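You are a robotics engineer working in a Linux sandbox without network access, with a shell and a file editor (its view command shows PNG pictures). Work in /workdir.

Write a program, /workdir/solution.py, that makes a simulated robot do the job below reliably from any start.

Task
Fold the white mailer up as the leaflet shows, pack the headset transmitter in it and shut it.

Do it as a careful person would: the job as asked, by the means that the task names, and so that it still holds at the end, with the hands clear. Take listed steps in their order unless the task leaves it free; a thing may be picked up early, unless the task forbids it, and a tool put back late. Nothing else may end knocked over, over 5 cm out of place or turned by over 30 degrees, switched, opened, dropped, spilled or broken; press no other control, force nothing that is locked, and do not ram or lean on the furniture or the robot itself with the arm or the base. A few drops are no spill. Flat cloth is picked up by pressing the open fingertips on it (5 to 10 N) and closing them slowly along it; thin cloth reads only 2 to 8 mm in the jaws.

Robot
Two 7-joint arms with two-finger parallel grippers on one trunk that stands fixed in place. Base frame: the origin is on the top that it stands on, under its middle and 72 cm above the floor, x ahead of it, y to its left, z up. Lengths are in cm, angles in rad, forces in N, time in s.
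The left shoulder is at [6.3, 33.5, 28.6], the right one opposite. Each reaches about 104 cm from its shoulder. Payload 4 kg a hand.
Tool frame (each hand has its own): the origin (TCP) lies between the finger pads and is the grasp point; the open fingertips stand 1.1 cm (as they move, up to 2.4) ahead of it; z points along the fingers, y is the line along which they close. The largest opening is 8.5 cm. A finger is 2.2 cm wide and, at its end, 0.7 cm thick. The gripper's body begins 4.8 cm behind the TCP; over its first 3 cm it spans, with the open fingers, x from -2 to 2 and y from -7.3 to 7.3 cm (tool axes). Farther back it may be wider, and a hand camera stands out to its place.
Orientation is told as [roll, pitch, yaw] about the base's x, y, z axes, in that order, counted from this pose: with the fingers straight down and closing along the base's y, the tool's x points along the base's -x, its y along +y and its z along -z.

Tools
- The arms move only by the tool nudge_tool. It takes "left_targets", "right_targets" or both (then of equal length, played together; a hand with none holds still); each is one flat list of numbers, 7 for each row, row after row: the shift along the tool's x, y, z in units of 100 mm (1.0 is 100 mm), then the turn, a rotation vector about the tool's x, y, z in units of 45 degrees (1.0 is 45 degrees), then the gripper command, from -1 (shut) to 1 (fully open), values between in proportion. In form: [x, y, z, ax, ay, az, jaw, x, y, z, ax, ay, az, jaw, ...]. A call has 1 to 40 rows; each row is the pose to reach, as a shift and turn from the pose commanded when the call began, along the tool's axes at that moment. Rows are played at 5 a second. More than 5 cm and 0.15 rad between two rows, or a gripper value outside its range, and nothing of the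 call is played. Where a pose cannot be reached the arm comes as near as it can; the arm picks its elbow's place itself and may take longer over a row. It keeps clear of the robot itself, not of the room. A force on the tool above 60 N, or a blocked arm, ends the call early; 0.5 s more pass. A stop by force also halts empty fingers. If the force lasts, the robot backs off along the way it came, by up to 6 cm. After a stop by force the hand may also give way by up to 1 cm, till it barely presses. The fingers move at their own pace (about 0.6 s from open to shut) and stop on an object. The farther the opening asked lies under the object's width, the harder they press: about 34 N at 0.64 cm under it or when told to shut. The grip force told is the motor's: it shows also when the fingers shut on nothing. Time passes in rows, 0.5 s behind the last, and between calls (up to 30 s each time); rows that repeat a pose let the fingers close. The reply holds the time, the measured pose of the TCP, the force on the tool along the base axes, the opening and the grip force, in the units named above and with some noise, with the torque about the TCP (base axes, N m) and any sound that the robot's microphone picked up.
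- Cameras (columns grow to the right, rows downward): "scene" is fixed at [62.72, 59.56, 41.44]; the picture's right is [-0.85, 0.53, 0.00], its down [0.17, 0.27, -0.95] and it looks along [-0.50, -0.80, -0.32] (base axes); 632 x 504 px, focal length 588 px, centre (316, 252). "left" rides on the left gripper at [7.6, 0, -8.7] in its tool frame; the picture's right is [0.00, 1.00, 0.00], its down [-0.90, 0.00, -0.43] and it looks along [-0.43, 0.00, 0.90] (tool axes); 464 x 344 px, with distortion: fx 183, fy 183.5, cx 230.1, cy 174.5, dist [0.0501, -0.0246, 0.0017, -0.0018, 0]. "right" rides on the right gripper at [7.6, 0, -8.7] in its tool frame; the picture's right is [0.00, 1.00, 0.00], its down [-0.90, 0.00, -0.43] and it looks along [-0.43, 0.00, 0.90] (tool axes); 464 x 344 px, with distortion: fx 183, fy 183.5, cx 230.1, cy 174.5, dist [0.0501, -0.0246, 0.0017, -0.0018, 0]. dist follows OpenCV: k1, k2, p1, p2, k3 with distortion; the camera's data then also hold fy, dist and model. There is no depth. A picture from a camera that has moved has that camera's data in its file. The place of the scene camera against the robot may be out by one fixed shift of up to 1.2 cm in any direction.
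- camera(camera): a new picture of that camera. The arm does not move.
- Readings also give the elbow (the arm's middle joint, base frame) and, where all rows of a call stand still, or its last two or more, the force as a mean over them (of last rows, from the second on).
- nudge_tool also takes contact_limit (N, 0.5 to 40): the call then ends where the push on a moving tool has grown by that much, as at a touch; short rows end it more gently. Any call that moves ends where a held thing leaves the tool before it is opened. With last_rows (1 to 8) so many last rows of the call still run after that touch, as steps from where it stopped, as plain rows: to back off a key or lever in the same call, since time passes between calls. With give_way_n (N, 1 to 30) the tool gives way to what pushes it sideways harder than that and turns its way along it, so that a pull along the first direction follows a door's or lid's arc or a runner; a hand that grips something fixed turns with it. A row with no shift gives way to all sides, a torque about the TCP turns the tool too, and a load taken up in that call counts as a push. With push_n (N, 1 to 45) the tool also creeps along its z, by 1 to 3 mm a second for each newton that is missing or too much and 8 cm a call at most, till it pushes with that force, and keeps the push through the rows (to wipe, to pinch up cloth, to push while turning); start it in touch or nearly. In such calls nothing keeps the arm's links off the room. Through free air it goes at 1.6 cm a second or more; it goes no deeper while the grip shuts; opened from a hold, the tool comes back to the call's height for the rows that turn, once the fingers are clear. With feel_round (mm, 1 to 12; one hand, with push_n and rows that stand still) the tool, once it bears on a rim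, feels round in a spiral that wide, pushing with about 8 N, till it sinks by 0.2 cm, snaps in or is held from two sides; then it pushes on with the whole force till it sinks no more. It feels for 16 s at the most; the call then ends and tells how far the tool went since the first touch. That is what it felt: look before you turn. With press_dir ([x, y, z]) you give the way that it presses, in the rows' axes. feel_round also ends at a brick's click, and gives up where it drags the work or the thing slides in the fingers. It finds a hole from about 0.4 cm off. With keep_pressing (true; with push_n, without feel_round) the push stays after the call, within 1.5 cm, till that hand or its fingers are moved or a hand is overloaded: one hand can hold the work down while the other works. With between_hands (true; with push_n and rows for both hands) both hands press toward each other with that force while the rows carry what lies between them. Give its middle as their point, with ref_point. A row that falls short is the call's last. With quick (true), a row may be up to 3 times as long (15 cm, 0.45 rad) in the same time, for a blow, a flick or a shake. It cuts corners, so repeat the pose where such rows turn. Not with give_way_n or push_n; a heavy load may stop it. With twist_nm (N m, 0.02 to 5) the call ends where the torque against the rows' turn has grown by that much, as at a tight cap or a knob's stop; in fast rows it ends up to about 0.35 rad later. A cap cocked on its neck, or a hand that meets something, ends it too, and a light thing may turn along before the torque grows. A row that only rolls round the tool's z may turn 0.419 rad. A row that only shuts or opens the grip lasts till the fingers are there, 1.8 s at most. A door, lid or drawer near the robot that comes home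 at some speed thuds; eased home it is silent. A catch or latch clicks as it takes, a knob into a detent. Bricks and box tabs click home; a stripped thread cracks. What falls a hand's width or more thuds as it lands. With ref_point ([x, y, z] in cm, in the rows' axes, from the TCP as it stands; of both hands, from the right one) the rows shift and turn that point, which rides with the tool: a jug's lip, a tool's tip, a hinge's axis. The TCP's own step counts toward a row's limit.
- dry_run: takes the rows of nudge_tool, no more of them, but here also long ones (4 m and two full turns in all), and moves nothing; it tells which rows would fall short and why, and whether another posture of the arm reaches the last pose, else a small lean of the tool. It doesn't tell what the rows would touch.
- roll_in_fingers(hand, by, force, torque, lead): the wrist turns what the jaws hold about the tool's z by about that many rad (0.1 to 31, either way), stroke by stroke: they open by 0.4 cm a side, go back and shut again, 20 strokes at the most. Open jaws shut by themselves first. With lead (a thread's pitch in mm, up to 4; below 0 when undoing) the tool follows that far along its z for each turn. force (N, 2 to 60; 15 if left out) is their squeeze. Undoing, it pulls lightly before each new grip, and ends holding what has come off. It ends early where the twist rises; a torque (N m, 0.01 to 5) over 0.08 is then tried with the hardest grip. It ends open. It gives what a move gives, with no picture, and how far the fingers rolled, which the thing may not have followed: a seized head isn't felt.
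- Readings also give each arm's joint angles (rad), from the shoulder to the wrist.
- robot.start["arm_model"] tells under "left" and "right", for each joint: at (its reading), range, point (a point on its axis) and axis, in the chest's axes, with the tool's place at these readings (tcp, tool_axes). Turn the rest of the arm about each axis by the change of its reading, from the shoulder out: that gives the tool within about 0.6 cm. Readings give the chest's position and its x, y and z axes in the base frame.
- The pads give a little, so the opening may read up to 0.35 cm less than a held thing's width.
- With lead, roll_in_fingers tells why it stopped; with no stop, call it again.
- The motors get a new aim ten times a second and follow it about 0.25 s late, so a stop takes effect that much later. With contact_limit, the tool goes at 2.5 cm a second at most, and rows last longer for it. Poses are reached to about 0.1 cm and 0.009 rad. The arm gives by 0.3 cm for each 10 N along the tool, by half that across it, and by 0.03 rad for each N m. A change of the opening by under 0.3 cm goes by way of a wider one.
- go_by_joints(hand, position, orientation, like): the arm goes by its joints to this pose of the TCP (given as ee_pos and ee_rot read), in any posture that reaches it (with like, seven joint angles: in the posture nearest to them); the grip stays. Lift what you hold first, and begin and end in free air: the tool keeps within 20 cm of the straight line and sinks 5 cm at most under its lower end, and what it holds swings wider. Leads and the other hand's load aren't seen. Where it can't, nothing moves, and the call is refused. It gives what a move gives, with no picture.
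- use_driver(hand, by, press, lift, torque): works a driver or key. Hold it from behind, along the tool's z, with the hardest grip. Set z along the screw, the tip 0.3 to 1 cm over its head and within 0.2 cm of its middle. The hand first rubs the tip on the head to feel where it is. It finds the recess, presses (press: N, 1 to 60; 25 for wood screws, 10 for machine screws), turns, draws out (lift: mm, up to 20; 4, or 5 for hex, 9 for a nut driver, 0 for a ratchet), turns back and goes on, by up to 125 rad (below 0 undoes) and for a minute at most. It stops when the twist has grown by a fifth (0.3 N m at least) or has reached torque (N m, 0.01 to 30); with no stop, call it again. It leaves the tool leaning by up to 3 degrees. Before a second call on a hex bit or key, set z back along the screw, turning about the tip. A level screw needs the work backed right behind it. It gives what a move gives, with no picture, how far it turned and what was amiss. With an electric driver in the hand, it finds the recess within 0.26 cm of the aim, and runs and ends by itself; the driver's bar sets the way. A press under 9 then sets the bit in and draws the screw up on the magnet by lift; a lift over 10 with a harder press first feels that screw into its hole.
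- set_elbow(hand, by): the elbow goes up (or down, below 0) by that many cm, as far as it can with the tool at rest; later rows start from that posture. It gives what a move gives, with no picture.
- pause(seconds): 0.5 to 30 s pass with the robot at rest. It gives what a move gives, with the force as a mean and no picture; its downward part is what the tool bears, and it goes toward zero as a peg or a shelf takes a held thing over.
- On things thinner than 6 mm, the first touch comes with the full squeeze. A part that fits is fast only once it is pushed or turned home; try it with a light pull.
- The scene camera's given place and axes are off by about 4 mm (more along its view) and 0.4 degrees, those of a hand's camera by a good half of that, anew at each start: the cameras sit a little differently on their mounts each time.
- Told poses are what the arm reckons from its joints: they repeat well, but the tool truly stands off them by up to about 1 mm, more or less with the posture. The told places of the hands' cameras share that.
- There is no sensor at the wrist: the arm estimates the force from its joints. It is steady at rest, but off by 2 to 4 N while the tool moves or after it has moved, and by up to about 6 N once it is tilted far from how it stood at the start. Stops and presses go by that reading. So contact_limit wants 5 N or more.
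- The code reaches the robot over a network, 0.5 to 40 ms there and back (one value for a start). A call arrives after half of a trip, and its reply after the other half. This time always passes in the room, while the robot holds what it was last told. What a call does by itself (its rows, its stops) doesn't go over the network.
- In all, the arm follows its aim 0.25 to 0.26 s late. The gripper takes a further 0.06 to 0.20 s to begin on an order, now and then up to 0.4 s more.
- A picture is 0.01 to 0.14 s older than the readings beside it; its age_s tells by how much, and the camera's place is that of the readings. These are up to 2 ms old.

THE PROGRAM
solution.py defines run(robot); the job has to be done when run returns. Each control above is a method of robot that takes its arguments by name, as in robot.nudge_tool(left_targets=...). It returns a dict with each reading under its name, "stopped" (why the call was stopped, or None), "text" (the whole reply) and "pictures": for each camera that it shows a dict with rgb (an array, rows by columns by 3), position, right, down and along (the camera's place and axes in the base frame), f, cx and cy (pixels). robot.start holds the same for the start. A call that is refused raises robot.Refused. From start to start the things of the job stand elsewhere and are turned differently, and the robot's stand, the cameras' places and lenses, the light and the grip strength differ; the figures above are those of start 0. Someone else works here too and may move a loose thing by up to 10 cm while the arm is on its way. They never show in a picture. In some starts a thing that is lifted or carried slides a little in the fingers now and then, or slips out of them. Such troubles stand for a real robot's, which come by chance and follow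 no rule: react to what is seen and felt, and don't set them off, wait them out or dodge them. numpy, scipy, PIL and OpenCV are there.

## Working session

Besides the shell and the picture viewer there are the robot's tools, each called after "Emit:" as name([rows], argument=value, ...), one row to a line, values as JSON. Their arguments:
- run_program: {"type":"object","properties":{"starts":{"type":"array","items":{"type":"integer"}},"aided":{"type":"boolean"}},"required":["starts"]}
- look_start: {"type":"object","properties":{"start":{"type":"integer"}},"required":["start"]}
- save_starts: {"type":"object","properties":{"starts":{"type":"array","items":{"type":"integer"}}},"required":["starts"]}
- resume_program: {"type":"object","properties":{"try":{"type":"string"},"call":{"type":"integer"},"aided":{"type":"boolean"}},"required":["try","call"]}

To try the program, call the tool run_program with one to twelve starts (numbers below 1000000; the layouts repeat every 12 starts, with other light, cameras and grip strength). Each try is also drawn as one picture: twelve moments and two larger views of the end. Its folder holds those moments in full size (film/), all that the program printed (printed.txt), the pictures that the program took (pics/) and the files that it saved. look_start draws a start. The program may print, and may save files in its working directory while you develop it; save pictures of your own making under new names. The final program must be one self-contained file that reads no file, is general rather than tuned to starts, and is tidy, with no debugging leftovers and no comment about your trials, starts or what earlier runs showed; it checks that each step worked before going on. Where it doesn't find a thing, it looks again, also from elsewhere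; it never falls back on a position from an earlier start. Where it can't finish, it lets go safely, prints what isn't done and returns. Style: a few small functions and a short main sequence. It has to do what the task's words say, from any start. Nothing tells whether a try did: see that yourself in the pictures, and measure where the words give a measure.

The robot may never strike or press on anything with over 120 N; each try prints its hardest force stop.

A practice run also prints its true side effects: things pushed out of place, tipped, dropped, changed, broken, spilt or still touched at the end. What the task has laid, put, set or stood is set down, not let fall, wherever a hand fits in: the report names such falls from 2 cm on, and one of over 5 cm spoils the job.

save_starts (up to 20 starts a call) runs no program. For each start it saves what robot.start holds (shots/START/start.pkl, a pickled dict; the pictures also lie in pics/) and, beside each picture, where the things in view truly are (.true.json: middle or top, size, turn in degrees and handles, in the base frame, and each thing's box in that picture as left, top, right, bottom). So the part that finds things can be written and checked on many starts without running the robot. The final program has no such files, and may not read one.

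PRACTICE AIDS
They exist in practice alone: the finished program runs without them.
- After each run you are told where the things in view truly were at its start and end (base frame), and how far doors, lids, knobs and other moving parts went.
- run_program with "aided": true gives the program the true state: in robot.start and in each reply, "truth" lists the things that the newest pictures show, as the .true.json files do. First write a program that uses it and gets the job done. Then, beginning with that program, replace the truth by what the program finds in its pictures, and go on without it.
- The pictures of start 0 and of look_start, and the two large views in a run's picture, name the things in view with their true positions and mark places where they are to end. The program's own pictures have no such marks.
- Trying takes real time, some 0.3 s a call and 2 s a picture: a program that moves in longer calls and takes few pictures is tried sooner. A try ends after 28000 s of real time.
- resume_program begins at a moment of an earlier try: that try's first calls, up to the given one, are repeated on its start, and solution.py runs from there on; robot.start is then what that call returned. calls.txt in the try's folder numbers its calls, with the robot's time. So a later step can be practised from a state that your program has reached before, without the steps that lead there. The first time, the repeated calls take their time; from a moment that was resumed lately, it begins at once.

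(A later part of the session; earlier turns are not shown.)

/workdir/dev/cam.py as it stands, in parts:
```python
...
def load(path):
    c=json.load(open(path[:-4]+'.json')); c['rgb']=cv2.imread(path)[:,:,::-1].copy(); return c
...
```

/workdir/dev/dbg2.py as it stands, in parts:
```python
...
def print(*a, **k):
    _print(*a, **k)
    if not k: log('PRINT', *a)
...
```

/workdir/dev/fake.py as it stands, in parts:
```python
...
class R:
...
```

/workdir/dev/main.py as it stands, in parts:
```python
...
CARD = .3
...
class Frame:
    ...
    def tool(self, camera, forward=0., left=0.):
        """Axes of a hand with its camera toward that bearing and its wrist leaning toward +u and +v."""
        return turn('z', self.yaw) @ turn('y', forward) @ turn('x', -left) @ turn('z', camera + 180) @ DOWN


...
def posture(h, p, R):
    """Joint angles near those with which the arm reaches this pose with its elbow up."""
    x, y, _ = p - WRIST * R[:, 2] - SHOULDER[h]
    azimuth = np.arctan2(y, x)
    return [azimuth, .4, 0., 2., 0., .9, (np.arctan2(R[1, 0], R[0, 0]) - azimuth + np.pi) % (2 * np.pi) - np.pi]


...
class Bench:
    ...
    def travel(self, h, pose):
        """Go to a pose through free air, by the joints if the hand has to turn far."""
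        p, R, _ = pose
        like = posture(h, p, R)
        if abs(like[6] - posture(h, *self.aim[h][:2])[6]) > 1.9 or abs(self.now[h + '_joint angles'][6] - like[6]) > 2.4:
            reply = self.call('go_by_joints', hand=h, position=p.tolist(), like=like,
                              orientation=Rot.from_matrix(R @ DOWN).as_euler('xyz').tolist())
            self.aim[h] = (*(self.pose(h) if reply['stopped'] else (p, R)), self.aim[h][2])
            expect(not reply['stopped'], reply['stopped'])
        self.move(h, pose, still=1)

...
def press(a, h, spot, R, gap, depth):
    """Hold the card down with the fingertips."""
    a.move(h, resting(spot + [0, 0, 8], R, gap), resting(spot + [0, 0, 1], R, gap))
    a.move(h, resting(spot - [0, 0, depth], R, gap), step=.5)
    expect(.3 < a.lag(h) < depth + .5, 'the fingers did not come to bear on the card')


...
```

```bash
cd /workdir && sed -n 330,900p dev/main.py
```

```text
        miss, spin = np.array([a.edge - 2.5 - box.x, 10.5 - box.y, 0]), yaw - box.yaw
        if abs(miss[0]) + abs(spin) / 3 < slack and abs(miss[1]) < 2 * slack:
            return box
        way, spin = miss / max(1, np.linalg.norm(miss) / 7.5), np.clip(spin, -15, 15)
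        start = np.maximum(box(0, 0, -.05) - way / 2, (15.5, -8.5, -1))
        end = box(0, 0, 0) + 2 * way + turn('z', 2 * spin) @ (start - box(0, 0, 0))
        first, last, up = box.tool(camera - spin / 2), box.tool(camera + 1.5 * spin), np.array([0, 0, 2])
        a.move('right', resting(start + 4 * up, first, 8.5), resting(start + up, first, 8.5))
        a.move('right', resting(start, first, 8.5), step=1., still=1)
        a.move('right', *(resting(start + (end - start) * k, box.tool(camera + spin * (2 * k - .5)), 8.5)
                          for k in np.linspace(.1, 1, 10)))
        a.move('right', resting(end + up, last, 8.5), resting(end + 4 * up, last, 8.5))
        a.box = Frame(box.x + way[0], box.y + way[1], box.yaw + spin / 2)
    raise Trouble('the card would not slide to the edge')


def lay_out(a):
    slide_to_edge(a, BLANK, 0, .6, -1.)
    true_up_camera(a)


def crease_back(a):
    """Hold the back wall down and swing the base up, which leaves the back wall raised enough to get behind it."""
    box = slide_to_edge(a, FLAPS, 180)
    press(a, 'right', box(-9.2, 0, CARD), box.tool(180, -38), 8.5, .9)

    def finger(u, z):
        return tip_pose(box(u, 5, z), box.tool(0, 40), x=-1.1)

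    def lift(angle):
        return finger(*10.5 * polar(angle) + behind(angle * 1.28, 3.9) - [5.25, 0])
    a.move('left', finger(14, 10), finger(12, 2), finger(11, -2), finger(9, -2))
    a.move('left', *map(lift, (-4, *range(0, 106, 7))), step=1.2)
    a.call('pause', seconds=4)
    a.move('left', *map(lift, (90, 75, 60, 45, 32)), finger(14, 10), step=2.)
    park_left(a)
    a.move('right', resting(box(-9, 0, 3), box.tool(180, -38), 8.5), resting(box(-8, -1, 9), box.tool(180, -20), 8.5))
    press(a, 'right', box(-2.5, -2, CARD), box.tool(180, -5), 8.5, .6)
    a.shift('right', (0, 0, 5))
    box = find_mailer(a, FLAPS, 180)
    expect(shows(a.picture(), white, WINGS, box) < .5, 'the back wall still lies flat')


def overfold(a, h, poses):
    """Push a wall down till its ears bear on the side flaps, and keep it there while the crease sets."""
    a.move(h, *poses, step=1.)
    expect(a.lag(h) > .45, 'the wall was not felt')
    a.call('pause', seconds=8)


def raise_front(a):
    box = slide_to_edge(a, FLAPS, 180)
    press(a, 'right', box(-2.5, -2, CARD), box.tool(180, -5), 8.5, .9)

    def finger(u, z, lean=40):
        return tip_pose(box(u, 5.5, z), box.tool(0, lean), x=-1.1)

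    def push(angle):
        return finger(*behind(angle, 3.9) + [5.25, 0], 40 - max(angle, 0) / 14)
    a.move('left', finger(14, 10), finger(13, 3), finger(11, -2), push(-32))
    overfold(a, 'left', map(push, (-15, *range(0, 131, 13), *range(135, 166, 5))))
    a.move('left', *map(push, (135, 110, 85, 60)), finger(12, 9), step=1.5)
    park_left(a)
    a.shift('right', (0, 0, 5))


def raise_back(a):
    box = slide_to_edge(a, FLAPS, 180)
    press(a, 'left', box(-1, 16.4, CARD), box.tool(0, 15, 20), 0., 1.1)

    def push(angle, r, lean):
        out, z = behind(angle, r)
        return tip_pose(box(-5.25 - out, 4.5, z), box.tool(180, -lean), x=-1.1)
    a.move('right', push(100, 27, 0), push(65, 25, 10), push(45, 23.5, 15), push(42, 18, 20))
    a.move('right', push(52, 18, 22), push(64, 18, 26), push(74, 13, 34), push(84, 9, 40), push(88, 3.9, 40), step=1.5)
    overfold(a, 'right', (push(angle, 3.9, 58 - angle * .21) for angle in (100, 110, 120, *range(130, 166, 5))))
    a.move('right', push(135, 3.9, 28), push(110, 3.9, 35), push(80, 3.9, 40), push(72, 9, 40), step=1.5)
    a.move('right', push(68, 15, 30), push(72, 28, 10), tip_pose(box(8, -3, 27), box.tool(180)))
    a.shift('left', (0, 0, 8))
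    park_left(a)


def fold_ear(a, side, end):
    """Sweep a fingertip round the ear's crease; end is 1 for the front wall's ear and -1 for the back wall's."""
    box, h = a.box, HAND[side]

    def finger(u, v, z, angle=0):
        leans = (8, 10) if end > 0 else (np.interp(angle, (60, 130), (35, 22)), np.interp(angle, (60, 130), (28, 10)))
        return tip_pose(box(u, side * v, z), box.tool(0, leans[0], side * leans[1]))

    def push(angle):
        out, inward = np.interp(angle, (50, 100), (4.2, 3.3)) * polar(angle) + 1.15 * polar(angle - 90)
        return finger(end * (5.35 - inward), 8 + out, 1.9 if end > 0 else np.interp(angle, (60, 130), (1.7, 1.2)), angle)
    if end > 0:
        a.move(h, finger(9.5, 12, 10), finger(9.5, 12, 2))
    else:
        a.move(h, finger(0, 18, 12), finger(-3, 18, 9), finger(-9, 17, 2), finger(-9.3, 12.4, 1.7))
    a.move(h, *map(push, (*range(0, 121, 20), 135, 145, 154, 162)), step=1.2)
    expect(a.lag(h) < .6, 'an ear is stuck')
    a.call('pause', seconds=4)
    a.move(h, *map(push, (140, 110, 80, 50)), step=1.5)
    a.move(h, finger(end * 2, 13.5, 3), finger(0, 13.5, 9))


def square_wall(a, side, end):
    """Wipe a folded ear down and inward, which stands its wall up square."""
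    def finger(u, z):
        return tip_pose(a.box(end * u, side * 7.85, z), a.box.tool(0, 15 - 10 * end))
    a.move(HAND[side], finger(3.3, 8), finger(3.5, 5.8))
    a.move(HAND[side], finger(3.4, 4.85), finger(2.4, 4.55), step=.4, still=1)
    a.move(HAND[side], finger(2.4, 8))


def roll_flap(a, side):
    """Lift a side flap by its overhanging edge, roll it over the ears with the inner finger and pinch it."""
    box, h = a.box, HAND[side]

    def finger(u, v, z, lean, gap=5.2):
        return tip_pose(box(u, side * v, z), box.tool(0, lean), gap, x=1.1, y=side * gap / 2)

    def lift(angle):
        v, z = behind(angle, 4.)
        return finger(5.4, 9.5 + v, z - 2.9, 45)
    a.move(h, finger(9.5, 13.4, 5, 45), finger(8, 13.4, -3.6, 45), lift(-10))
    a.move(h, *map(lift, (0, 15, 30, 45, 60, 80)), finger(5, 10.9, 6, 42), finger(3.5, 10.4, 9.4, 30),
           finger(3.2, 8.9, 9.5, 25), finger(3, 7.45, 9, 20), finger(2.5, 5.5, 7.6, 15), step=.9)
    for v, z, lean, gap in ((4.5, 5.5, 10, 4.4), (4.45, 3.9, 8, 4.1), (5., 2.4, 6, 3.5), (5.7, 1.75, 6, 2.8),
                            (6.4, 1.8, 6, 2.1), (7.1, 1.95, 6, 1.35), (7.95, 2.1, 6, 0.), (7.95, 2.3, 6, 0.)):
        a.move(h, finger(2.2, v, z, lean, gap), step=.8, still=1)
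    expect(.75 < a.gap(h) < 1.2, 'the side flap did not roll right over')


def seat_tabs(a, side):
    """Rub the inner wall down with an eased pinch till its tabs click into the slots, then press the rim flat."""
    box, h, clicks = a.box, HAND[side], a.clicks
    a.shift(h, (0, 0, -.4))
    for gap in (.85, .7, .95):
        a.shift(h, (0, 0, 0), gap=gap, still=3)
        a.shift(h, (0, 0, -1.25), step=.2)
        if a.clicks > clicks:
            break
        a.shift(h, (0, 0, 1.25), step=.4)
    a.shift(h, (0, 0, 0), gap=2.6, still=2)

    def finger(z, gap=0.):
        return resting(box(1, side * 7.75, z), box.tool(0, 6), gap)
    a.move(h, tip_pose(box(2, side * 7.95, 7), box.tool(0, 6), 2.6), finger(6.6), still=2)
    a.move(h, finger(RIM - 1.1), step=.3, still=2)
    a.move(h, finger(9))


def grip_wall(a, box, lean):
    """Take the finished right side wall between the right hand's fingers."""
    pinch(a, 'right', *(tip_pose(box(2.2, -7.95, z), box.tool(0, lean), 4.) for z in (8, 2.6)), thick=.95)


def fold_side(a, side):
    """Fold in both ears of a side and roll its flap over them; the right side (-1) comes first."""
    box, clicks = slide_to_edge(a, FLAPS if side < 0 else HALF_BOX, 0), a.clicks
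    if side < 0:
        a.move('right', tip_pose(box(2, -16, 14), box.tool(0, 25, -20)))
        press(a, 'left', box(0, 3, CARD), box.tool(0, 15, 40), 0., 1.3)
    else:
        grip_wall(a, box, 6)
    for end in (-1, 1):
        fold_ear(a, side, end)
    for end in (-1, 1) if side < 0 else ():
        square_wall(a, side, end)
    roll_flap(a, side)
    seat_tabs(a, side)
    expect(a.clicks > clicks, 'the tabs did not click home')
    a.shift('left', (2, 4, 9))
    park_left(a)
    let_go(a, 'right')


# ---------------------------------------------------------------- the lid

def place_box(a):
    """Stand the box where both hands reach its lid."""
    goal = Frame(min(a.edge - 3.5, 24), 5, 0)
    for _ in range(4):
        box = find_mailer(a, BOX)
        if box.away(goal) < 1 and abs(box.yaw) < 4:
            return box
        grip_wall(a, box, 10)
        a.move('right', *(tip_pose(goal(2.2, -7.95, z), goal.tool(0, 10)) for z in (2.7, 2.6)), step=1.5)
        let_go(a, 'right')
        a.box = goal
    raise Trouble('the box could not be moved into place')


def fold_wing(a, side):
    """One hand holds the lid by its upper edge while the other sweeps a wing round its crease."""
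    box, h, other = place_box(a), HAND[side], HAND[-side]

    def lid(z):
        return tip_pose(box(-5.25, -side * (1.5 + .36 * (z - 14.3)), z), box.tool(90 * side, 0, -20 * side), 4.)

    def finger(u, v, z=11.5):
        return tip_pose(box(u, side * v, z), box.tool(0, 30, 20 * side))

    def push(angle):
        out, inward = np.interp(angle, (50, 100), (3.4, 3.)) * polar(angle) + 1.15 * polar(angle - 90)
        return finger(inward - 5.25, 7.1 + out)
    ahead = tip_pose(box(4, -side * 9, 22), box.tool(45 * side, 0, -15 * side), 4.)
    a.move(h, finger(2, 16, 15))
    pinch(a, other, ahead, lid(22), lid(14.3), thick=CARD)
    a.shift(other, (0, 0, -.3))
    a.move(h, finger(-8.5, 14.5), finger(-8.5, 10.5))
    a.move(h, *map(push, (*range(0, 121, 20), 135, 145, 154)), step=1.2)
    expect(a.lag(h) < .6, 'a wing is stuck')
    a.call('pause', seconds=4)
    a.move(h, *map(push, (140, 110, 80, 55)), finger(2, 15, 13), step=1.5)
    let_go(a, other, 8.)
    a.move(other, ahead)
    park_left(a)


def hold_rim(a, box):
    """Press the right hand's two fingertips on the outer edge of the side wall, clear of the lid's way."""
    poses = [tip_pose(box(0, -8.8, z), box.tool(-90, 0, -18), 6.) for z in (12, 6.4, RIM - 1)]
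    a.move('right', *poses[:2])
    a.move('right', poses[2], step=.5, still=1)
    expect(.4 < a.lag('right') < 1.2, 'the fingers did not come to bear on the rim')


def crease_tuck(a):
    """Pinch the tuck flap and bend it forward, and the lid back out of the way of the packing."""
    box = place_box(a)
    hold_rim(a, box)

    def tuck(lid, angle, r=1.6, gap=0.):
        u, z = on_tuck(lid, angle, r)
        return tip_pose(box(u, 3 + .18 * (r - 1.6), z), box.tool(-90, lid + angle, 10), gap)
    ahead = tip_pose(box(4, 10, 23), box.tool(-45, 0, 10), 4.)
    pinch(a, 'left', ahead, tuck(0, 0, 6.5, 4.), tuck(0, 0, gap=4.), thick=CARD)
    a.move('left', *(tuck(-50 * k, 110 * k) for k in np.arange(1, 9) / 8), step=1.)
    expect(a.gap('left') > .15, 'the tuck flap slipped out')
    a.call('pause', seconds=3)
    a.move('left', tuck(-40, 90), tuck(-28, 63), step=1.5)
    let_go(a, 'left')
    park_left(a)
    a.shift('right', (0, 0, 8))


def close_lid(a, box):
    """Bring the lid down with the rear finger while the front one steers the tuck flap in behind the front wall."""
    def on_lid(lid, s):
        return LID_HINGE + s * polar(90 - lid) + CARD / 2 * polar(180 - lid)

    def hand(rear, lean, gap):
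        return tip_pose(box(rear[0], 2, rear[1]), box.tool(-90, lean, 15), gap, x=-1.1, y=gap / 2)

    def straddle(lid, front):
        along, off = np.array([polar(90 - lid), polar(180 - lid)]) @ (front - on_lid(lid, 0))
        rear = on_lid(lid, along - np.sqrt(5.3 ** 2 - off ** 2))
        return hand(rear, np.degrees(np.arctan2(rear[1] - front[1], front[0] - rear[0])), 5.3)

    def steer(lid, tuck, r=3.3):
        return straddle(lid, on_tuck(lid, tuck, r) + CARD / 2 * polar(180 - lid - tuck))
    a.move('left', tip_pose(box(6, 10, 24), box.tool(-45, 15, 10), 8.), hand((-3, 23), 12, 8.),
           hand((-10.8, 22), 12, 8.), hand((-10.8, 13.4), 10, 8.))
    a.move('left', *(hand(on_lid(lid, s), lean, 8.) for lid, s, lean in
                     ((-15, 8.6, 10), (0, 8.3, 10), (20, 7.5, 8), (40, 7, 0), (50, 7, -5), (57, 7, -8))), step=1.)
    a.move('left', *(hand(on_lid(57, 7), -8, gap) for gap in np.linspace(7.55, 5.3, 6)), still=1)
    a.move('left', steer(57, 62), steer(57, 76), steer(57, 90), steer(57, 108), steer(64, 108), steer(70, 106, 2.8), step=.5)
    for lid, front in ((75, (4.8, 5.9)), (82, (5.2, 5.8)), (88, (5.3, 5.7)), (95, (5.3, 5.4))):
        expect(a.lag('left') < .6, 'the lid is stuck')
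        a.move('left', straddle(lid, front), step=.4)
    a.call('pause', seconds=6)
    a.shift('left', (0, 0, 1.5), step=.5)
    a.shift('left', (0, 0, 8))


def shut(a):
    box = place_box(a)
    hold_rim(a, box)
    close_lid(a, box)
    park_left(a)
    a.shift('right', (0, 0, 10))
    a.travel('right', tip_pose(box(-3, 0, 14), box.tool(180), 8.5))
    expect(shows(a.picture(), white, FRONT, box) > .4, 'the lid did not stay down')


# ---------------------------------------------------------------- the transmitter

def clearance(a, p, R):
    """Room that the right hand has to the wall, the table, the leaflet, its own stand, the mast and its shoulder."""
    c, shoulder = p + BALLS[:, :3] @ R.T, SHOULDER['right']
    stand = np.linalg.norm(c[:, :2] - shoulder[:2], axis=1) - np.where(c[:, 2] > 20, 7, 5)
    room = np.min([c[:, 1] - a.wall, c[:, 2], c[:, 0] + 12, stand, np.linalg.norm(c[:, :2], axis=1) - 7.5], 0) - BALLS[:, 3]
    return min(room.min(), np.linalg.norm(c[-1] - shoulder) - 23.6)


def grasp_pose(thing, lean, tilt, up=0., gap=3.5):
    """Pose of the hand with its fingers on the transmitter's long sides, or that much higher."""
    R = thing.tool(0, lean, tilt)
    z = max(1.3, .35 + 1.1 * abs(R[2, 0]) + 3.1 * abs(R[2, 1]))
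    return (*tip_pose(thing(-.5 * np.tan(np.radians(lean)), 0, z + up), R, 4.8)[:2], gap)


def best_grasp(a, thing):
    """The most upright grasp that leaves the hand room, as (heading, lean, tilt)."""
    def merit(grasp):
        spin, lean, tilt = grasp
        p, R, _ = grasp_pose(Frame(thing.x, thing.y, thing.yaw + spin), lean, tilt)
        awkward = abs((spin + 90) % 180 - 90) / 30 + abs(tilt) / 12 + lean / 25
        twist = abs(posture('right', p, R)[6])
        return min(clearance(a, p, R), 2.5) - awkward - twist / 20 - 9 * (twist > 2.6)
    spins = [way + skew for way in (0, 180) for skew in (-20, -10, 0, 10, 20)]
    spin, lean, tilt = max(itertools.product(spins, range(0, 46, 5), (-12, -6, 0, 6, 12)), key=merit)
    return spin, lean, tilt


def find_transmitter(a):
    """Look over the table from one place after another."""
    for x, y, z, heading, lean in ((22, -24, 20, 0, 10), (18, -13, 24, 25, 35), (26, -8, 26, -20, 25), (26, 16, 26, 0, 20)):
        view = Frame(x, y, heading)
        a.travel('right', tip_pose(view(0, 0, z), view.tool(0, lean), 8.5))
        thing, quality = match(a.picture(), black, TRANSMITTER, Frame(a.edge - 22, y - 2, 0), (21, 22, 90))
        if quality > .65:
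            return thing
    raise Trouble('the transmitter was not found')


def pick_up(a, thing):
    """Look at the transmitter from close by and grip it; gives the grasp's lean and tilt."""
    for _ in range(3):
        spin, lean, tilt = best_grasp(a, thing)
        p, R, _ = grasp_pose(Frame(thing.x, thing.y, thing.yaw + spin), lean, tilt, 11)
        a.travel('right', (p + [1, 2, 0], R, 7.5))
        seen, quality = match(a.picture(), black, TRANSMITTER, thing, (11, 11, 90))
        expect(quality > .6, 'the transmitter is no longer there')
        twist = (seen.yaw - thing.yaw + 90) % 180 - 90
        moved, thing = seen.away(thing), Frame(seen.x, seen.y, thing.yaw + twist)
        if moved < 1.5 and abs(twist) < 6:
            break
    grasp = Frame(thing.x, thing.y, thing.yaw + spin)
    a.move('right', *(grasp_pose(grasp, lean, tilt, up, 7.5) for up in (5, 2)))
    a.move('right', grasp_pose(grasp, lean, tilt, 0, 7.5), step=.7)
    expect(a.lag('right') < .4, 'the fingers came down on something')
    a.shift('right', (0, 0, 0), gap=3.5, still=4)
    expect(4.3 < a.gap('right') < 5.9, 'the fingers missed the transmitter')
    return lean, tilt


def set_down(a, at, lean, tilt, floor, gap):
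    a.move('right', grasp_pose(at, lean, tilt, floor + 1), step=1.5, carrying=True)
    a.move('right', grasp_pose(at, lean, tilt, floor - .1), step=.4, still=1, carrying=True)
    a.shift('right', (0, 0, 0), gap=gap, still=3)
    a.shift('right', (0, 0, 5))


def packed(a, box):
    return match(a.picture(), black, TRANSMITTER, Frame(box.x, box.y, box.yaw + 90), (2.5, 3, 30))[1] > .5


def pack(a):
    """Lay the transmitter lengthwise in the box; it is first moved into the open if it cannot be gripped upright."""
    box = place_box(a)
    if packed(a, box):
        return
    lean, tilt = pick_up(a, find_transmitter(a))
    if lean > 10 or tilt:
        spot = Frame(box.x - 2, box.y - 17.5, 0)
        a.shift('right', (0, 0, 1.5), carrying=True)
        set_down(a, spot, lean, tilt, 0, 7.5)
        lean, tilt = pick_up(a, spot)
        expect(lean <= 10 and not tilt, 'the transmitter cannot be gripped upright')

    def over(u, v):
        return Frame(*box(u, v, 0)[:2], box.yaw + 90)
    a.shift('right', (0, 0, 1.5), carrying=True)
    a.move('right', *(grasp_pose(over(u, v), lean, 0, up) for u, v, up in
                      ((0, -16, 1.5), (2, -14, 6.3), (2, 0, 6.3), (.4, 0, 5))), carrying=True)
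    set_down(a, over(.4, 0), lean, 0, CARD, 5.4)
    a.move('right', grasp_pose(over(3, 0), lean, 0, 9, 5.4), grasp_pose(over(4, 0), lean, 0, 15, 5.4))
    expect(packed(a, find_mailer(a, BOX)), 'the transmitter is not in the box')


# ---------------------------------------------------------------- the job

STEPS = (('find the table', survey),
         ('lay out the blank', lay_out),
         ('crease the back wall', crease_back),
         ('raise the front wall', raise_front),
         ('raise the back wall', raise_back),
         ('fold the right side', fold_side, -1),
         ('fold the left side', fold_side, 1),
         ('fold the left wing', fold_wing, 1),
         ('fold the right wing', fold_wing, -1),
         ('crease the tuck flap', crease_tuck),
         ('pack the transmitter', pack),
         ('shut the lid', shut))


def back_off(a):
    """Set down what is carried, let go and bring both hands up out of the work."""
    for h in ('left', 'right'):
        try:
            if a.aim[h][2] == 3.5 and a.gap(h) > 4.2:
                p, R, gap = a.aim[h]
                a.call('nudge_tool', contact_limit=6, **{h + '_targets': [
                    float(v) for z in np.linspace(0, p[2] - 3, 12) for v in (*R.T @ [0, 0, -z / 10], 0, 0, 0, gap / 4.25 - 1)]})
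                a.aim[h] = (*a.pose(h), gap)
            let_go(a, h)
            a.shift(h, (0, 0, max(0, 26 - a.aim[h][0][2])))
            if h == 'left':
                park_left(a)
        except (Trouble, a.robot.Refused) as trouble:
            print(f'The {h} hand could not back off: {trouble}')


def attempt(a, what, step, *args):
    for _ in range(3):
        try:
            step(a, *args)
            return True
        except (Trouble, a.robot.Refused) as trouble:
            print(f'Could not {what}: {trouble}')
            back_off(a)
    return False


def run(robot):
    a = Bench(robot)
    for k, step in enumerate(STEPS):
        if not attempt(a, *step):
            print('Not done: ' + ', '.join(what for what, *_ in STEPS[k:]) + '.')
            return
    print('The mailer is folded, packed and shut.')
```

```bash
cd /workdir && cat dev/mk2.sh && cat dev/dbg2.py && cat dev/fake.py
```

```text
#!/bin/bash
# usage: mk2.sh STOP [RESUME_RUN MARK] ; env SNAP="f1 f2" VERBOSE=1
cd /workdir
{ cat dev/main.py dev/dbg2.py; echo "STOP = $1"; if [ -n "$2" ]; then echo "RESUME = ('$2', $3)"; else echo "RESUME = None"; fi; echo "SNAP = '$SNAP'.split()"; echo "VERBOSE = ${VERBOSE:-0}"; } > solution.py
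python3 -c "import ast;ast.parse(open('solution.py').read())"


# ---------------- development only ----------------
import pickle, os, sys, time
np.set_printoptions(precision=2, suppress=True, linewidth=200)
_PREV = {}; _N = [0]
def log(*a):
    with open('log.txt', 'a') as f: print(*a, file=f)
_print = print
def print(*a, **k):
    _print(*a, **k)
    if not k: log('PRINT', *a)
def things(a): return {t['name'].replace('white mailer', '').strip(): t for t in a.now.get('truth') or []}
def ang(a, n): return things(a).get(n, {}).get('now', np.nan)
def changes(a):
    out = []
    for n, t in things(a).items():
        if 'now' in t: out.append('%s=%.0f' % (''.join(w[0] for w in n.split()).upper() if ' ' in n else n, t['now']))
        elif n == '': out.append('M=%s/%.0f/%s' % (str(t['centre']).replace(' ', ''), t['yaw'], t['tilt']))
        elif 'trans' in n: out.append('T=%s/%.0f/%s' % (str(t['centre']).replace(' ', ''), t['yaw'], t['tilt']))
    new = []
    for o in sorted(out):
        o = o.replace('=-0', '=0'); k = o.split('=')[0]
        if _PREV.get(k, k + '=0') != o: new.append(o)
        _PREV[k] = o
    return ' '.join(new)
def where():
    f, names = sys._getframe(2), []
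    while f:
        if f.f_code.co_name not in ('move', 'shift', 'call', '_move', 'attempt', '_attempt', 'run', '_match', '<genexpr>') and f.f_code.co_filename == where.__code__.co_filename: names.append('%s:%d' % (f.f_code.co_name, f.f_lineno))
        f = f.f_back
    return names[0] if names else ''
_call0 = Bench.call
def _call(self, name, **args):
    _N[0] += 1
    try: r = _call0(self, name, **args)
    except self.robot.Refused as e:
        log('   ! refused', name, str(e)[:250]); raise
    if r.get('stopped'): log('   ! stop', str(r['stopped'])[:110])
    for l in r['text'].split('\n'):
        if 'out of reach' in l or 'heard' in l: log('   !', l[:220])
    if name in ('pause', 'go_by_joints'): log('[%d]' % _N[0], name, '|', changes(self))
    return r
Bench.call = _call
_move0 = Bench.move
def _move(self, h, *p, **k):
    w = where()
    try: _move0(self, h, *p, **k)
    finally:
        if SNAP and w.split(':')[0] in SNAP: self.picture('scene')
        q = self.now[h + '_joint angles']; c = changes(self); lag = self.pose(h)[0] - self.aim[h][0]
        if c or np.abs(lag).max() > .25 or q[3] > 2.48 or VERBOSE:
            log('[%d]' % _N[0], w, h[0], 'lag%s F%.0f g%.2f q4=%.2f' % (lag, np.linalg.norm(self.now[h + '_contact_force']), self.gap(h), q[3]), '|', c)
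Bench.move = _move
PIV = {'': (0, 0), 'front wall': (5.25, 0), 'back wall': (-5.25, 0), 'left outer wall': (0, -8.3), 'right outer wall': (0, 8.3)}
def true_frame(a):
    T = things(a); A = []; B = []
    for n, p in PIV.items():
        if n in T: A.append(p); B.append(T[n].get('pivot', T[n]['centre'])[:2])
    yaws = []
    for n, t in T.items():
        if n in ('front wall', 'back wall', 'lid'):
            ax = np.array(t['axis']) * (1 if n != 'front wall' else -1); yaws.append(np.degrees(np.arctan2(-ax[0], ax[1])))
        if n in ('left outer wall', 'right outer wall'):
            ax = np.array(t['axis']) * (1 if n[0] == 'r' else -1); yaws.append(np.degrees(np.arctan2(ax[1], ax[0])))
    if '' in T: yaws.append((T['']['yaw'] + 90) % 360 - 180)
    if not A or not yaws: return None
    yaw = float(np.mean(yaws)); c = np.mean(np.array(B) - np.array(A) @ turn('z', yaw)[:2, :2].T, 0)
    return Frame(c[0], c[1], yaw)
_A = []
_match0 = match
def match(picture, tone, shape, guess, spans):
    f, q = _match0(picture, tone, shape, guess, spans)
    name = [k for k, v in globals().items() if v is shape][0]; a = _A[0]; t = None
    if name == 'TRANSMITTER':
        t = things(a).get('headset transmitter'); t = t and Frame(*t['centre'][:2], t['yaw'])
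    elif 'TABLE' not in name: t = true_frame(a)
    log('[%d]' % _N[0], 'see', name, '%.2f %.2f %.1f q=%.2f' % (f.x, f.y, f.yaw, q), 'err %.2f %.2f %.1f' % (f.x - t.x, f.y - t.y, (f.yaw - t.yaw + 90) % 180 - 90) if t else '', '|', changes(a))
    return f, q
_shows0 = shows
def shows(picture, tone, shape, at):
    q = _shows0(picture, tone, shape, at); log('   shows', [k for k, v in globals().items() if v is shape][0], '%.2f' % q); return q
def mark(a, k):
    d = {n: v for n, v in a.__dict__.items() if n not in ('robot', 'now')}
    d['box'] = a.box and (a.box.x, a.box.y, a.box.yaw)
    pickle.dump((_N[0], d, {n: v for n, v in a.now.items() if n != 'pictures'}), open('mark%d.pkl' % k, 'wb'))
    log('=== mark', k, STEPS[k][0] if k < len(STEPS) else 'end', 'call', _N[0], 't', a.now['time'], 'shift', a.camera_shift, time.strftime('%H:%M:%S'))
def run(robot):
    first = 0
    if RESUME:
        a = Bench.__new__(Bench); first = RESUME[1]
        _N[0], d, now = pickle.load(open('/workdir/runs/%s/mark%d.pkl' % RESUME, 'rb'))
        a.__dict__.update(d, robot=robot, now={**now, **robot.start}); a.box = Frame(*a.box)
    else: a = Bench(robot)
    _A[:] = [a]
    for k in range(first, STOP):
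        mark(a, k)
        if not attempt(a, *STEPS[k]):
            print('GAVE UP'); break
        a.picture('scene'); log('   done |', changes(a))
    else: mark(a, STOP)
"""kinematic dry run: wrist distance, hand-hand clearance, row limits"""
import sys, pickle
exec(open('/workdir/dev/main.py').read())
edge=float(sys.argv[1]); T=Frame(*map(float,sys.argv[2:5])) if len(sys.argv)>2 else Frame(23.2,-35.9,133)
st=pickle.load(open('/workdir/shots/0/start.pkl','rb'))
class R:
    start=st; Refused=KeyError
rec={}; TIME=[0]
FINE=np.r_[BALLS,[[0,0,0,1.3],[0,2.8,-3,2],[0,-2.8,-3,2],[0,0,-7,3.8],[0,0,-13,4.6],[0,0,-24,4.6]]]
def where():
    f=sys._getframe(2)
    while f.f_code.co_name in('move','shift','travel','press','pinch','let_go','park_left'): f=f.f_back
    return '%s:%d'%(f.f_code.co_name,f.f_lineno)
def move(s,h,*poses,step=3.,still=0,carrying=False):
    path=s.path(h,poses+poses[-1:]*still,step); TIME[0]+=len(path)/5+.5; w=(cur,where(),h)
    o='left' if h=='right' else 'right'; po,Ro,_=s.aim[o]; co=po+FINE[:,:3]@Ro.T
    for p,Q,g in path:
        c=p+FINE[:,:3]@Q.T
        hh=(np.linalg.norm(c[:,None]-co[None],axis=2)-FINE[:,3][:,None]-FINE[:,3][None]).min()
        mast=min(min(np.linalg.norm(c[i]-[-.2*z,0,z])-1.8-FINE[i,3] for z in range(0,80,3)) for i in range(len(c)))
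        v=np.array([np.linalg.norm(p-31*Q[:,2]-SHOULDER[h]),hh,mast,3.05-abs(posture(h,p,Q)[6]),(c[:,1]-FINE[:,3]).min()+47.5])
        rec[w]=np.minimum(rec.get(w,v),v)
    s.aim[h]=path[-1]
Bench.move=move
def call(s,n,**k):
    TIME[0]+=k.get('seconds',3 if n=='go_by_joints' else 0); s.clicks+=1
    if n=='go_by_joints': print('   swing',cur,k['hand'],np.round(k['position'],1),np.round(k['like'],1)); s.now[k['hand']+'_joint angles']=k['like']
    return {'stopped':None}
Bench.call=call; Bench.picture=lambda s,c=None:None
Bench.pose=lambda s,h,p0=Bench.pose:(s.aim[h][:2] if hasattr(s,'aim') else p0(s,h))
expect=lambda *a:None; shows=lambda *a:0
P=[0]
def packed(a,b): return False
def match(p,t,shape,guess,spans):
    if shape is TABLE_CORNER: return Frame(edge,-47.5,0),1
    if shape is TRANSMITTER: return (T if spans[0]>20 else guess),1
    if shape is BLANK and a.box.x==edge-12: return Frame(17.4,-9.5,5),1
    return Frame(a.box.x,a.box.y,-1 if shape is BLANK else a.box.yaw),1
a=Bench(R)
for k,s in enumerate(STEPS):
    cur=k; s[1](a,*s[2:]); print(k,s[0],round(TIME[0]))
np.set_printoptions(precision=1,suppress=True)
print('wrist hands mast q7 wall')
for w,v in rec.items():
    if (v<[26,1.5,3,.5,2]).any(): print(w,v)
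```

```bash
cd /workdir && python3 - <<'E'
s=open('dev/main.py').read()
s=s.replace("""        like = posture(h, p, R)
        if abs(like[6] - posture(h, *self.aim[h][:2])[6]) > 1.9 or abs(self.now[h + '_joint angles'][6] - like[6]) > 2.4:
""","""        like, spin = posture(h, p, R), Rot.from_matrix(R.T @ self.aim[h][1]).magnitude()
        if max(spin, abs(like[6] - posture(h, *self.aim[h][:2])[6])) > 1.9:
""")
s=s.replace("press(a, 'left', box(0, 3, CARD), box.tool(0, 15, 40), 0., 1.3)","press(a, 'left', box(0, 3, CARD), box.tool(0, 21, 40), 0., 1.3)")
s=s.replace("press(a, 'left', box(-1, 16.4, CARD), box.tool(0, 15, 20), 0., 1.1)","press(a, 'left', box(-1, 16.4, CARD), box.tool(0, 20, 20), 0., 1.1)")
open('dev/main.py','w').write(s)
E
python3 dev/fake.py 26.7 -0.4 -22.9 80; python3 dev/fake.py 31.5; cat dev/last.sh; python3 - <<'E'
import pickle
st=pickle.load(open('/workdir/shots/0/start.pkl','rb'))
print(st.keys()); print({k:(v if k!='rgb' else v.shape) for k,v in st['pictures']['scene'].items()})
E
```

```text
   swing 0 left [38.4 31.  19. ] [-0.1  0.4  0.   2.   0.   0.9  0.1]
0 find the table 4
   swing 1 right [15.7  0.  18.1] [ 1.3  0.4  0.   2.   0.   0.9 -1.3]
   swing 1 right [23.2 10.5 18.1] [1.2 0.4 0.  2.  0.  0.9 1.9]
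1 lay out the blank 38
2 crease the back wall 69
3 raise the front wall 94
4 raise the back wall 128
   swing 5 right [25.2 10.5 18.1] [ 1.2  0.4  0.   2.   0.   0.9 -1.2]
5 fold the right side 216
6 fold the left side 291
7 fold the left wing 326
8 fold the right wing 354
9 crease the tuck flap 379
10 pack the transmitter 419
   swing 11 right [20.2  5.  15.1] [1.2 0.4 0.  2.  0.  0.9 1.9]
11 shut the lid 458
wrist hands mast q7 wall
(6, 'fold_ear:427', 'left') [26.5  0.1 24.   2.6 57.3]
(6, 'fold_ear:430', 'left') [26.5  0.8 25.3  2.6 58.3]
(6, 'roll_flap:458', 'left') [28.1 -0.3 26.5  2.4 57. ]
(6, 'seat_tabs:465', 'left') [28.   1.1 27.   2.5 58.4]
(6, 'seat_tabs:467', 'left') [28.   1.1 27.   2.5 58.4]
(6, 'seat_tabs:468', 'left') [27.8  1.1 26.7  2.5 58.4]
(6, 'seat_tabs:471', 'left') [27.8  1.1 26.8  2.5 58.4]
(6, 'seat_tabs:472', 'left') [28.   1.1 27.   2.5 58.4]
(6, 'seat_tabs:476', 'left') [28.7  1.3 26.7  2.4 58.2]
(8, 'fold_wing:537', 'left') [25.8 12.5 15.4  2.3 47.6]
(8, 'fold_wing:538', 'left') [25.7 12.5 15.4  2.4 47.7]
(8, 'fold_wing:544', 'left') [25.7 12.4 15.4  2.3 47.7]
(9, 'crease_tuck:567', 'left') [32.3  1.4 15.2  2.2 46.9]
(10, 'pick_up:669', 'right') [25.6 32.9 10.5  2.1 23. ]
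(10, 'pick_up:670', 'right') [25.5 35.7 10.3  2.1 23. ]
(10, 'pick_up:672', 'right') [25.5 35.7 10.3  2.1 23. ]
(10, 'pack:696', 'right') [25.6 36.8 10.4  2.7 23. ]
(10, 'set_down:678', 'right') [26.  18.  11.4  2.6 23.2]
(11, 'close_lid:591', 'left') [28.9  1.5 14.3  2.2 45.7]
(11, 'close_lid:593', 'left') [28.4  0.1 15.   2.2 45.7]
(11, 'close_lid:595', 'left') [27.7  1.1 20.3  2.3 45.7]
(11, 'close_lid:596', 'left') [29.4  1.4 20.6  2.2 45.9]
(11, 'close_lid:599', 'left') [26.6  0.3 19.4  2.2 45.9]
(11, 'close_lid:601', 'left') [26.7  0.4 19.5  2.3 45.9]
(11, 'close_lid:602', 'left') [28.2  0.4 20.2  2.3 45.9]
   swing 0 left [38.4 31.  19. ] [-0.1  0.4  0.   2.   0.   0.9  0.1]
0 find the table 4
   swing 1 right [20.5  0.  18.1] [ 1.2  0.4  0.   2.   0.   0.9 -1.2]
   swing 1 right [27.7 10.  18.1] [1.1 0.4 0.  2.  0.  0.9 2. ]
1 lay out the blank 38
2 crease the back wall 69
3 raise the front wall 95
4 raise the back wall 128
   swing 5 right [29.7  9.9 18.1] [ 1.1  0.4  0.   2.   0.   0.9 -1.1]
5 fold the right side 216
6 fold the left side 291
7 fold the left wing 326
8 fold the right wing 353
9 crease the tuck flap 378
10 pack the transmitter 418
   swing 11 right [21.   5.  15.1] [1.2 0.4 0.  2.  0.  0.9 1.9]
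11 shut the lid 456
wrist hands mast q7 wall
(6, 'fold_ear:427', 'left') [30.8  0.1 27.6  2.7 56.7]
(6, 'fold_ear:430', 'left') [30.8  0.8 28.9  2.7 57.7]
(6, 'roll_flap:458', 'left') [32.1 -0.3 30.   2.5 56.4]
(6, 'seat_tabs:465', 'left') [32.   1.1 30.5  2.5 57.9]
(6, 'seat_tabs:467', 'left') [32.   1.1 30.5  2.5 57.9]
(6, 'seat_tabs:468', 'left') [31.8  1.1 30.3  2.5 57.9]
(6, 'seat_tabs:471', 'left') [31.8  1.1 30.4  2.5 57.9]
(6, 'seat_tabs:472', 'left') [32.   1.1 30.5  2.5 57.9]
(6, 'seat_tabs:476', 'left') [32.4  1.3 30.2  2.5 57.7]
(9, 'crease_tuck:567', 'left') [32.7  1.4 15.8  2.1 46.9]
(11, 'close_lid:591', 'left') [29.4  1.5 15.   2.2 45.7]
(11, 'close_lid:593', 'left') [28.9  0.1 15.7  2.2 45.7]
(11, 'close_lid:595', 'left') [28.2  1.1 21.1  2.3 45.7]
(11, 'close_lid:596', 'left') [29.9  1.4 21.4  2.2 45.9]
(11, 'close_lid:599', 'left') [27.1  0.3 20.2  2.2 45.9]
(11, 'close_lid:601', 'left') [27.2  0.4 20.3  2.3 45.9]
(11, 'close_lid:602', 'left') [28.7  0.4 20.9  2.3 45.9]
#!/bin/bash
ls -d /workdir/runs/*/ | sort | tail -1
dict_keys(['stopped', 'text', 'time', 'left_ee_pos', 'left_ee_rot', 'left_contact_force', 'left_wrist_torque', 'left_finger_gap', 'left_gripper_force', 'left_joint angles', 'left_elbow', 'right_ee_pos', 'right_ee_rot', 'right_contact_force', 'right_wrist_torque', 'right_finger_gap', 'right_gripper_force', 'right_joint angles', 'right_elbow', 'chest position', 'chest axes', 'pictures', 'arm_model'])
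{'position': array([62.72, 59.56, 41.44]), 'right': array([-0.8482,  0.5297,  0.    ]), 'down': array([ 0.1715,  0.2746, -0.9461]), 'along': array([-0.5012, -0.8025, -0.3237]), 'f': 588.5, 'cx': 316.0, 'cy': 252.0, 'age_s': 0.062, 'rgb': (504, 632, 3)}
```

```bash
cd /workdir && dev/mk2.sh 2
```

```text
(no output)
```

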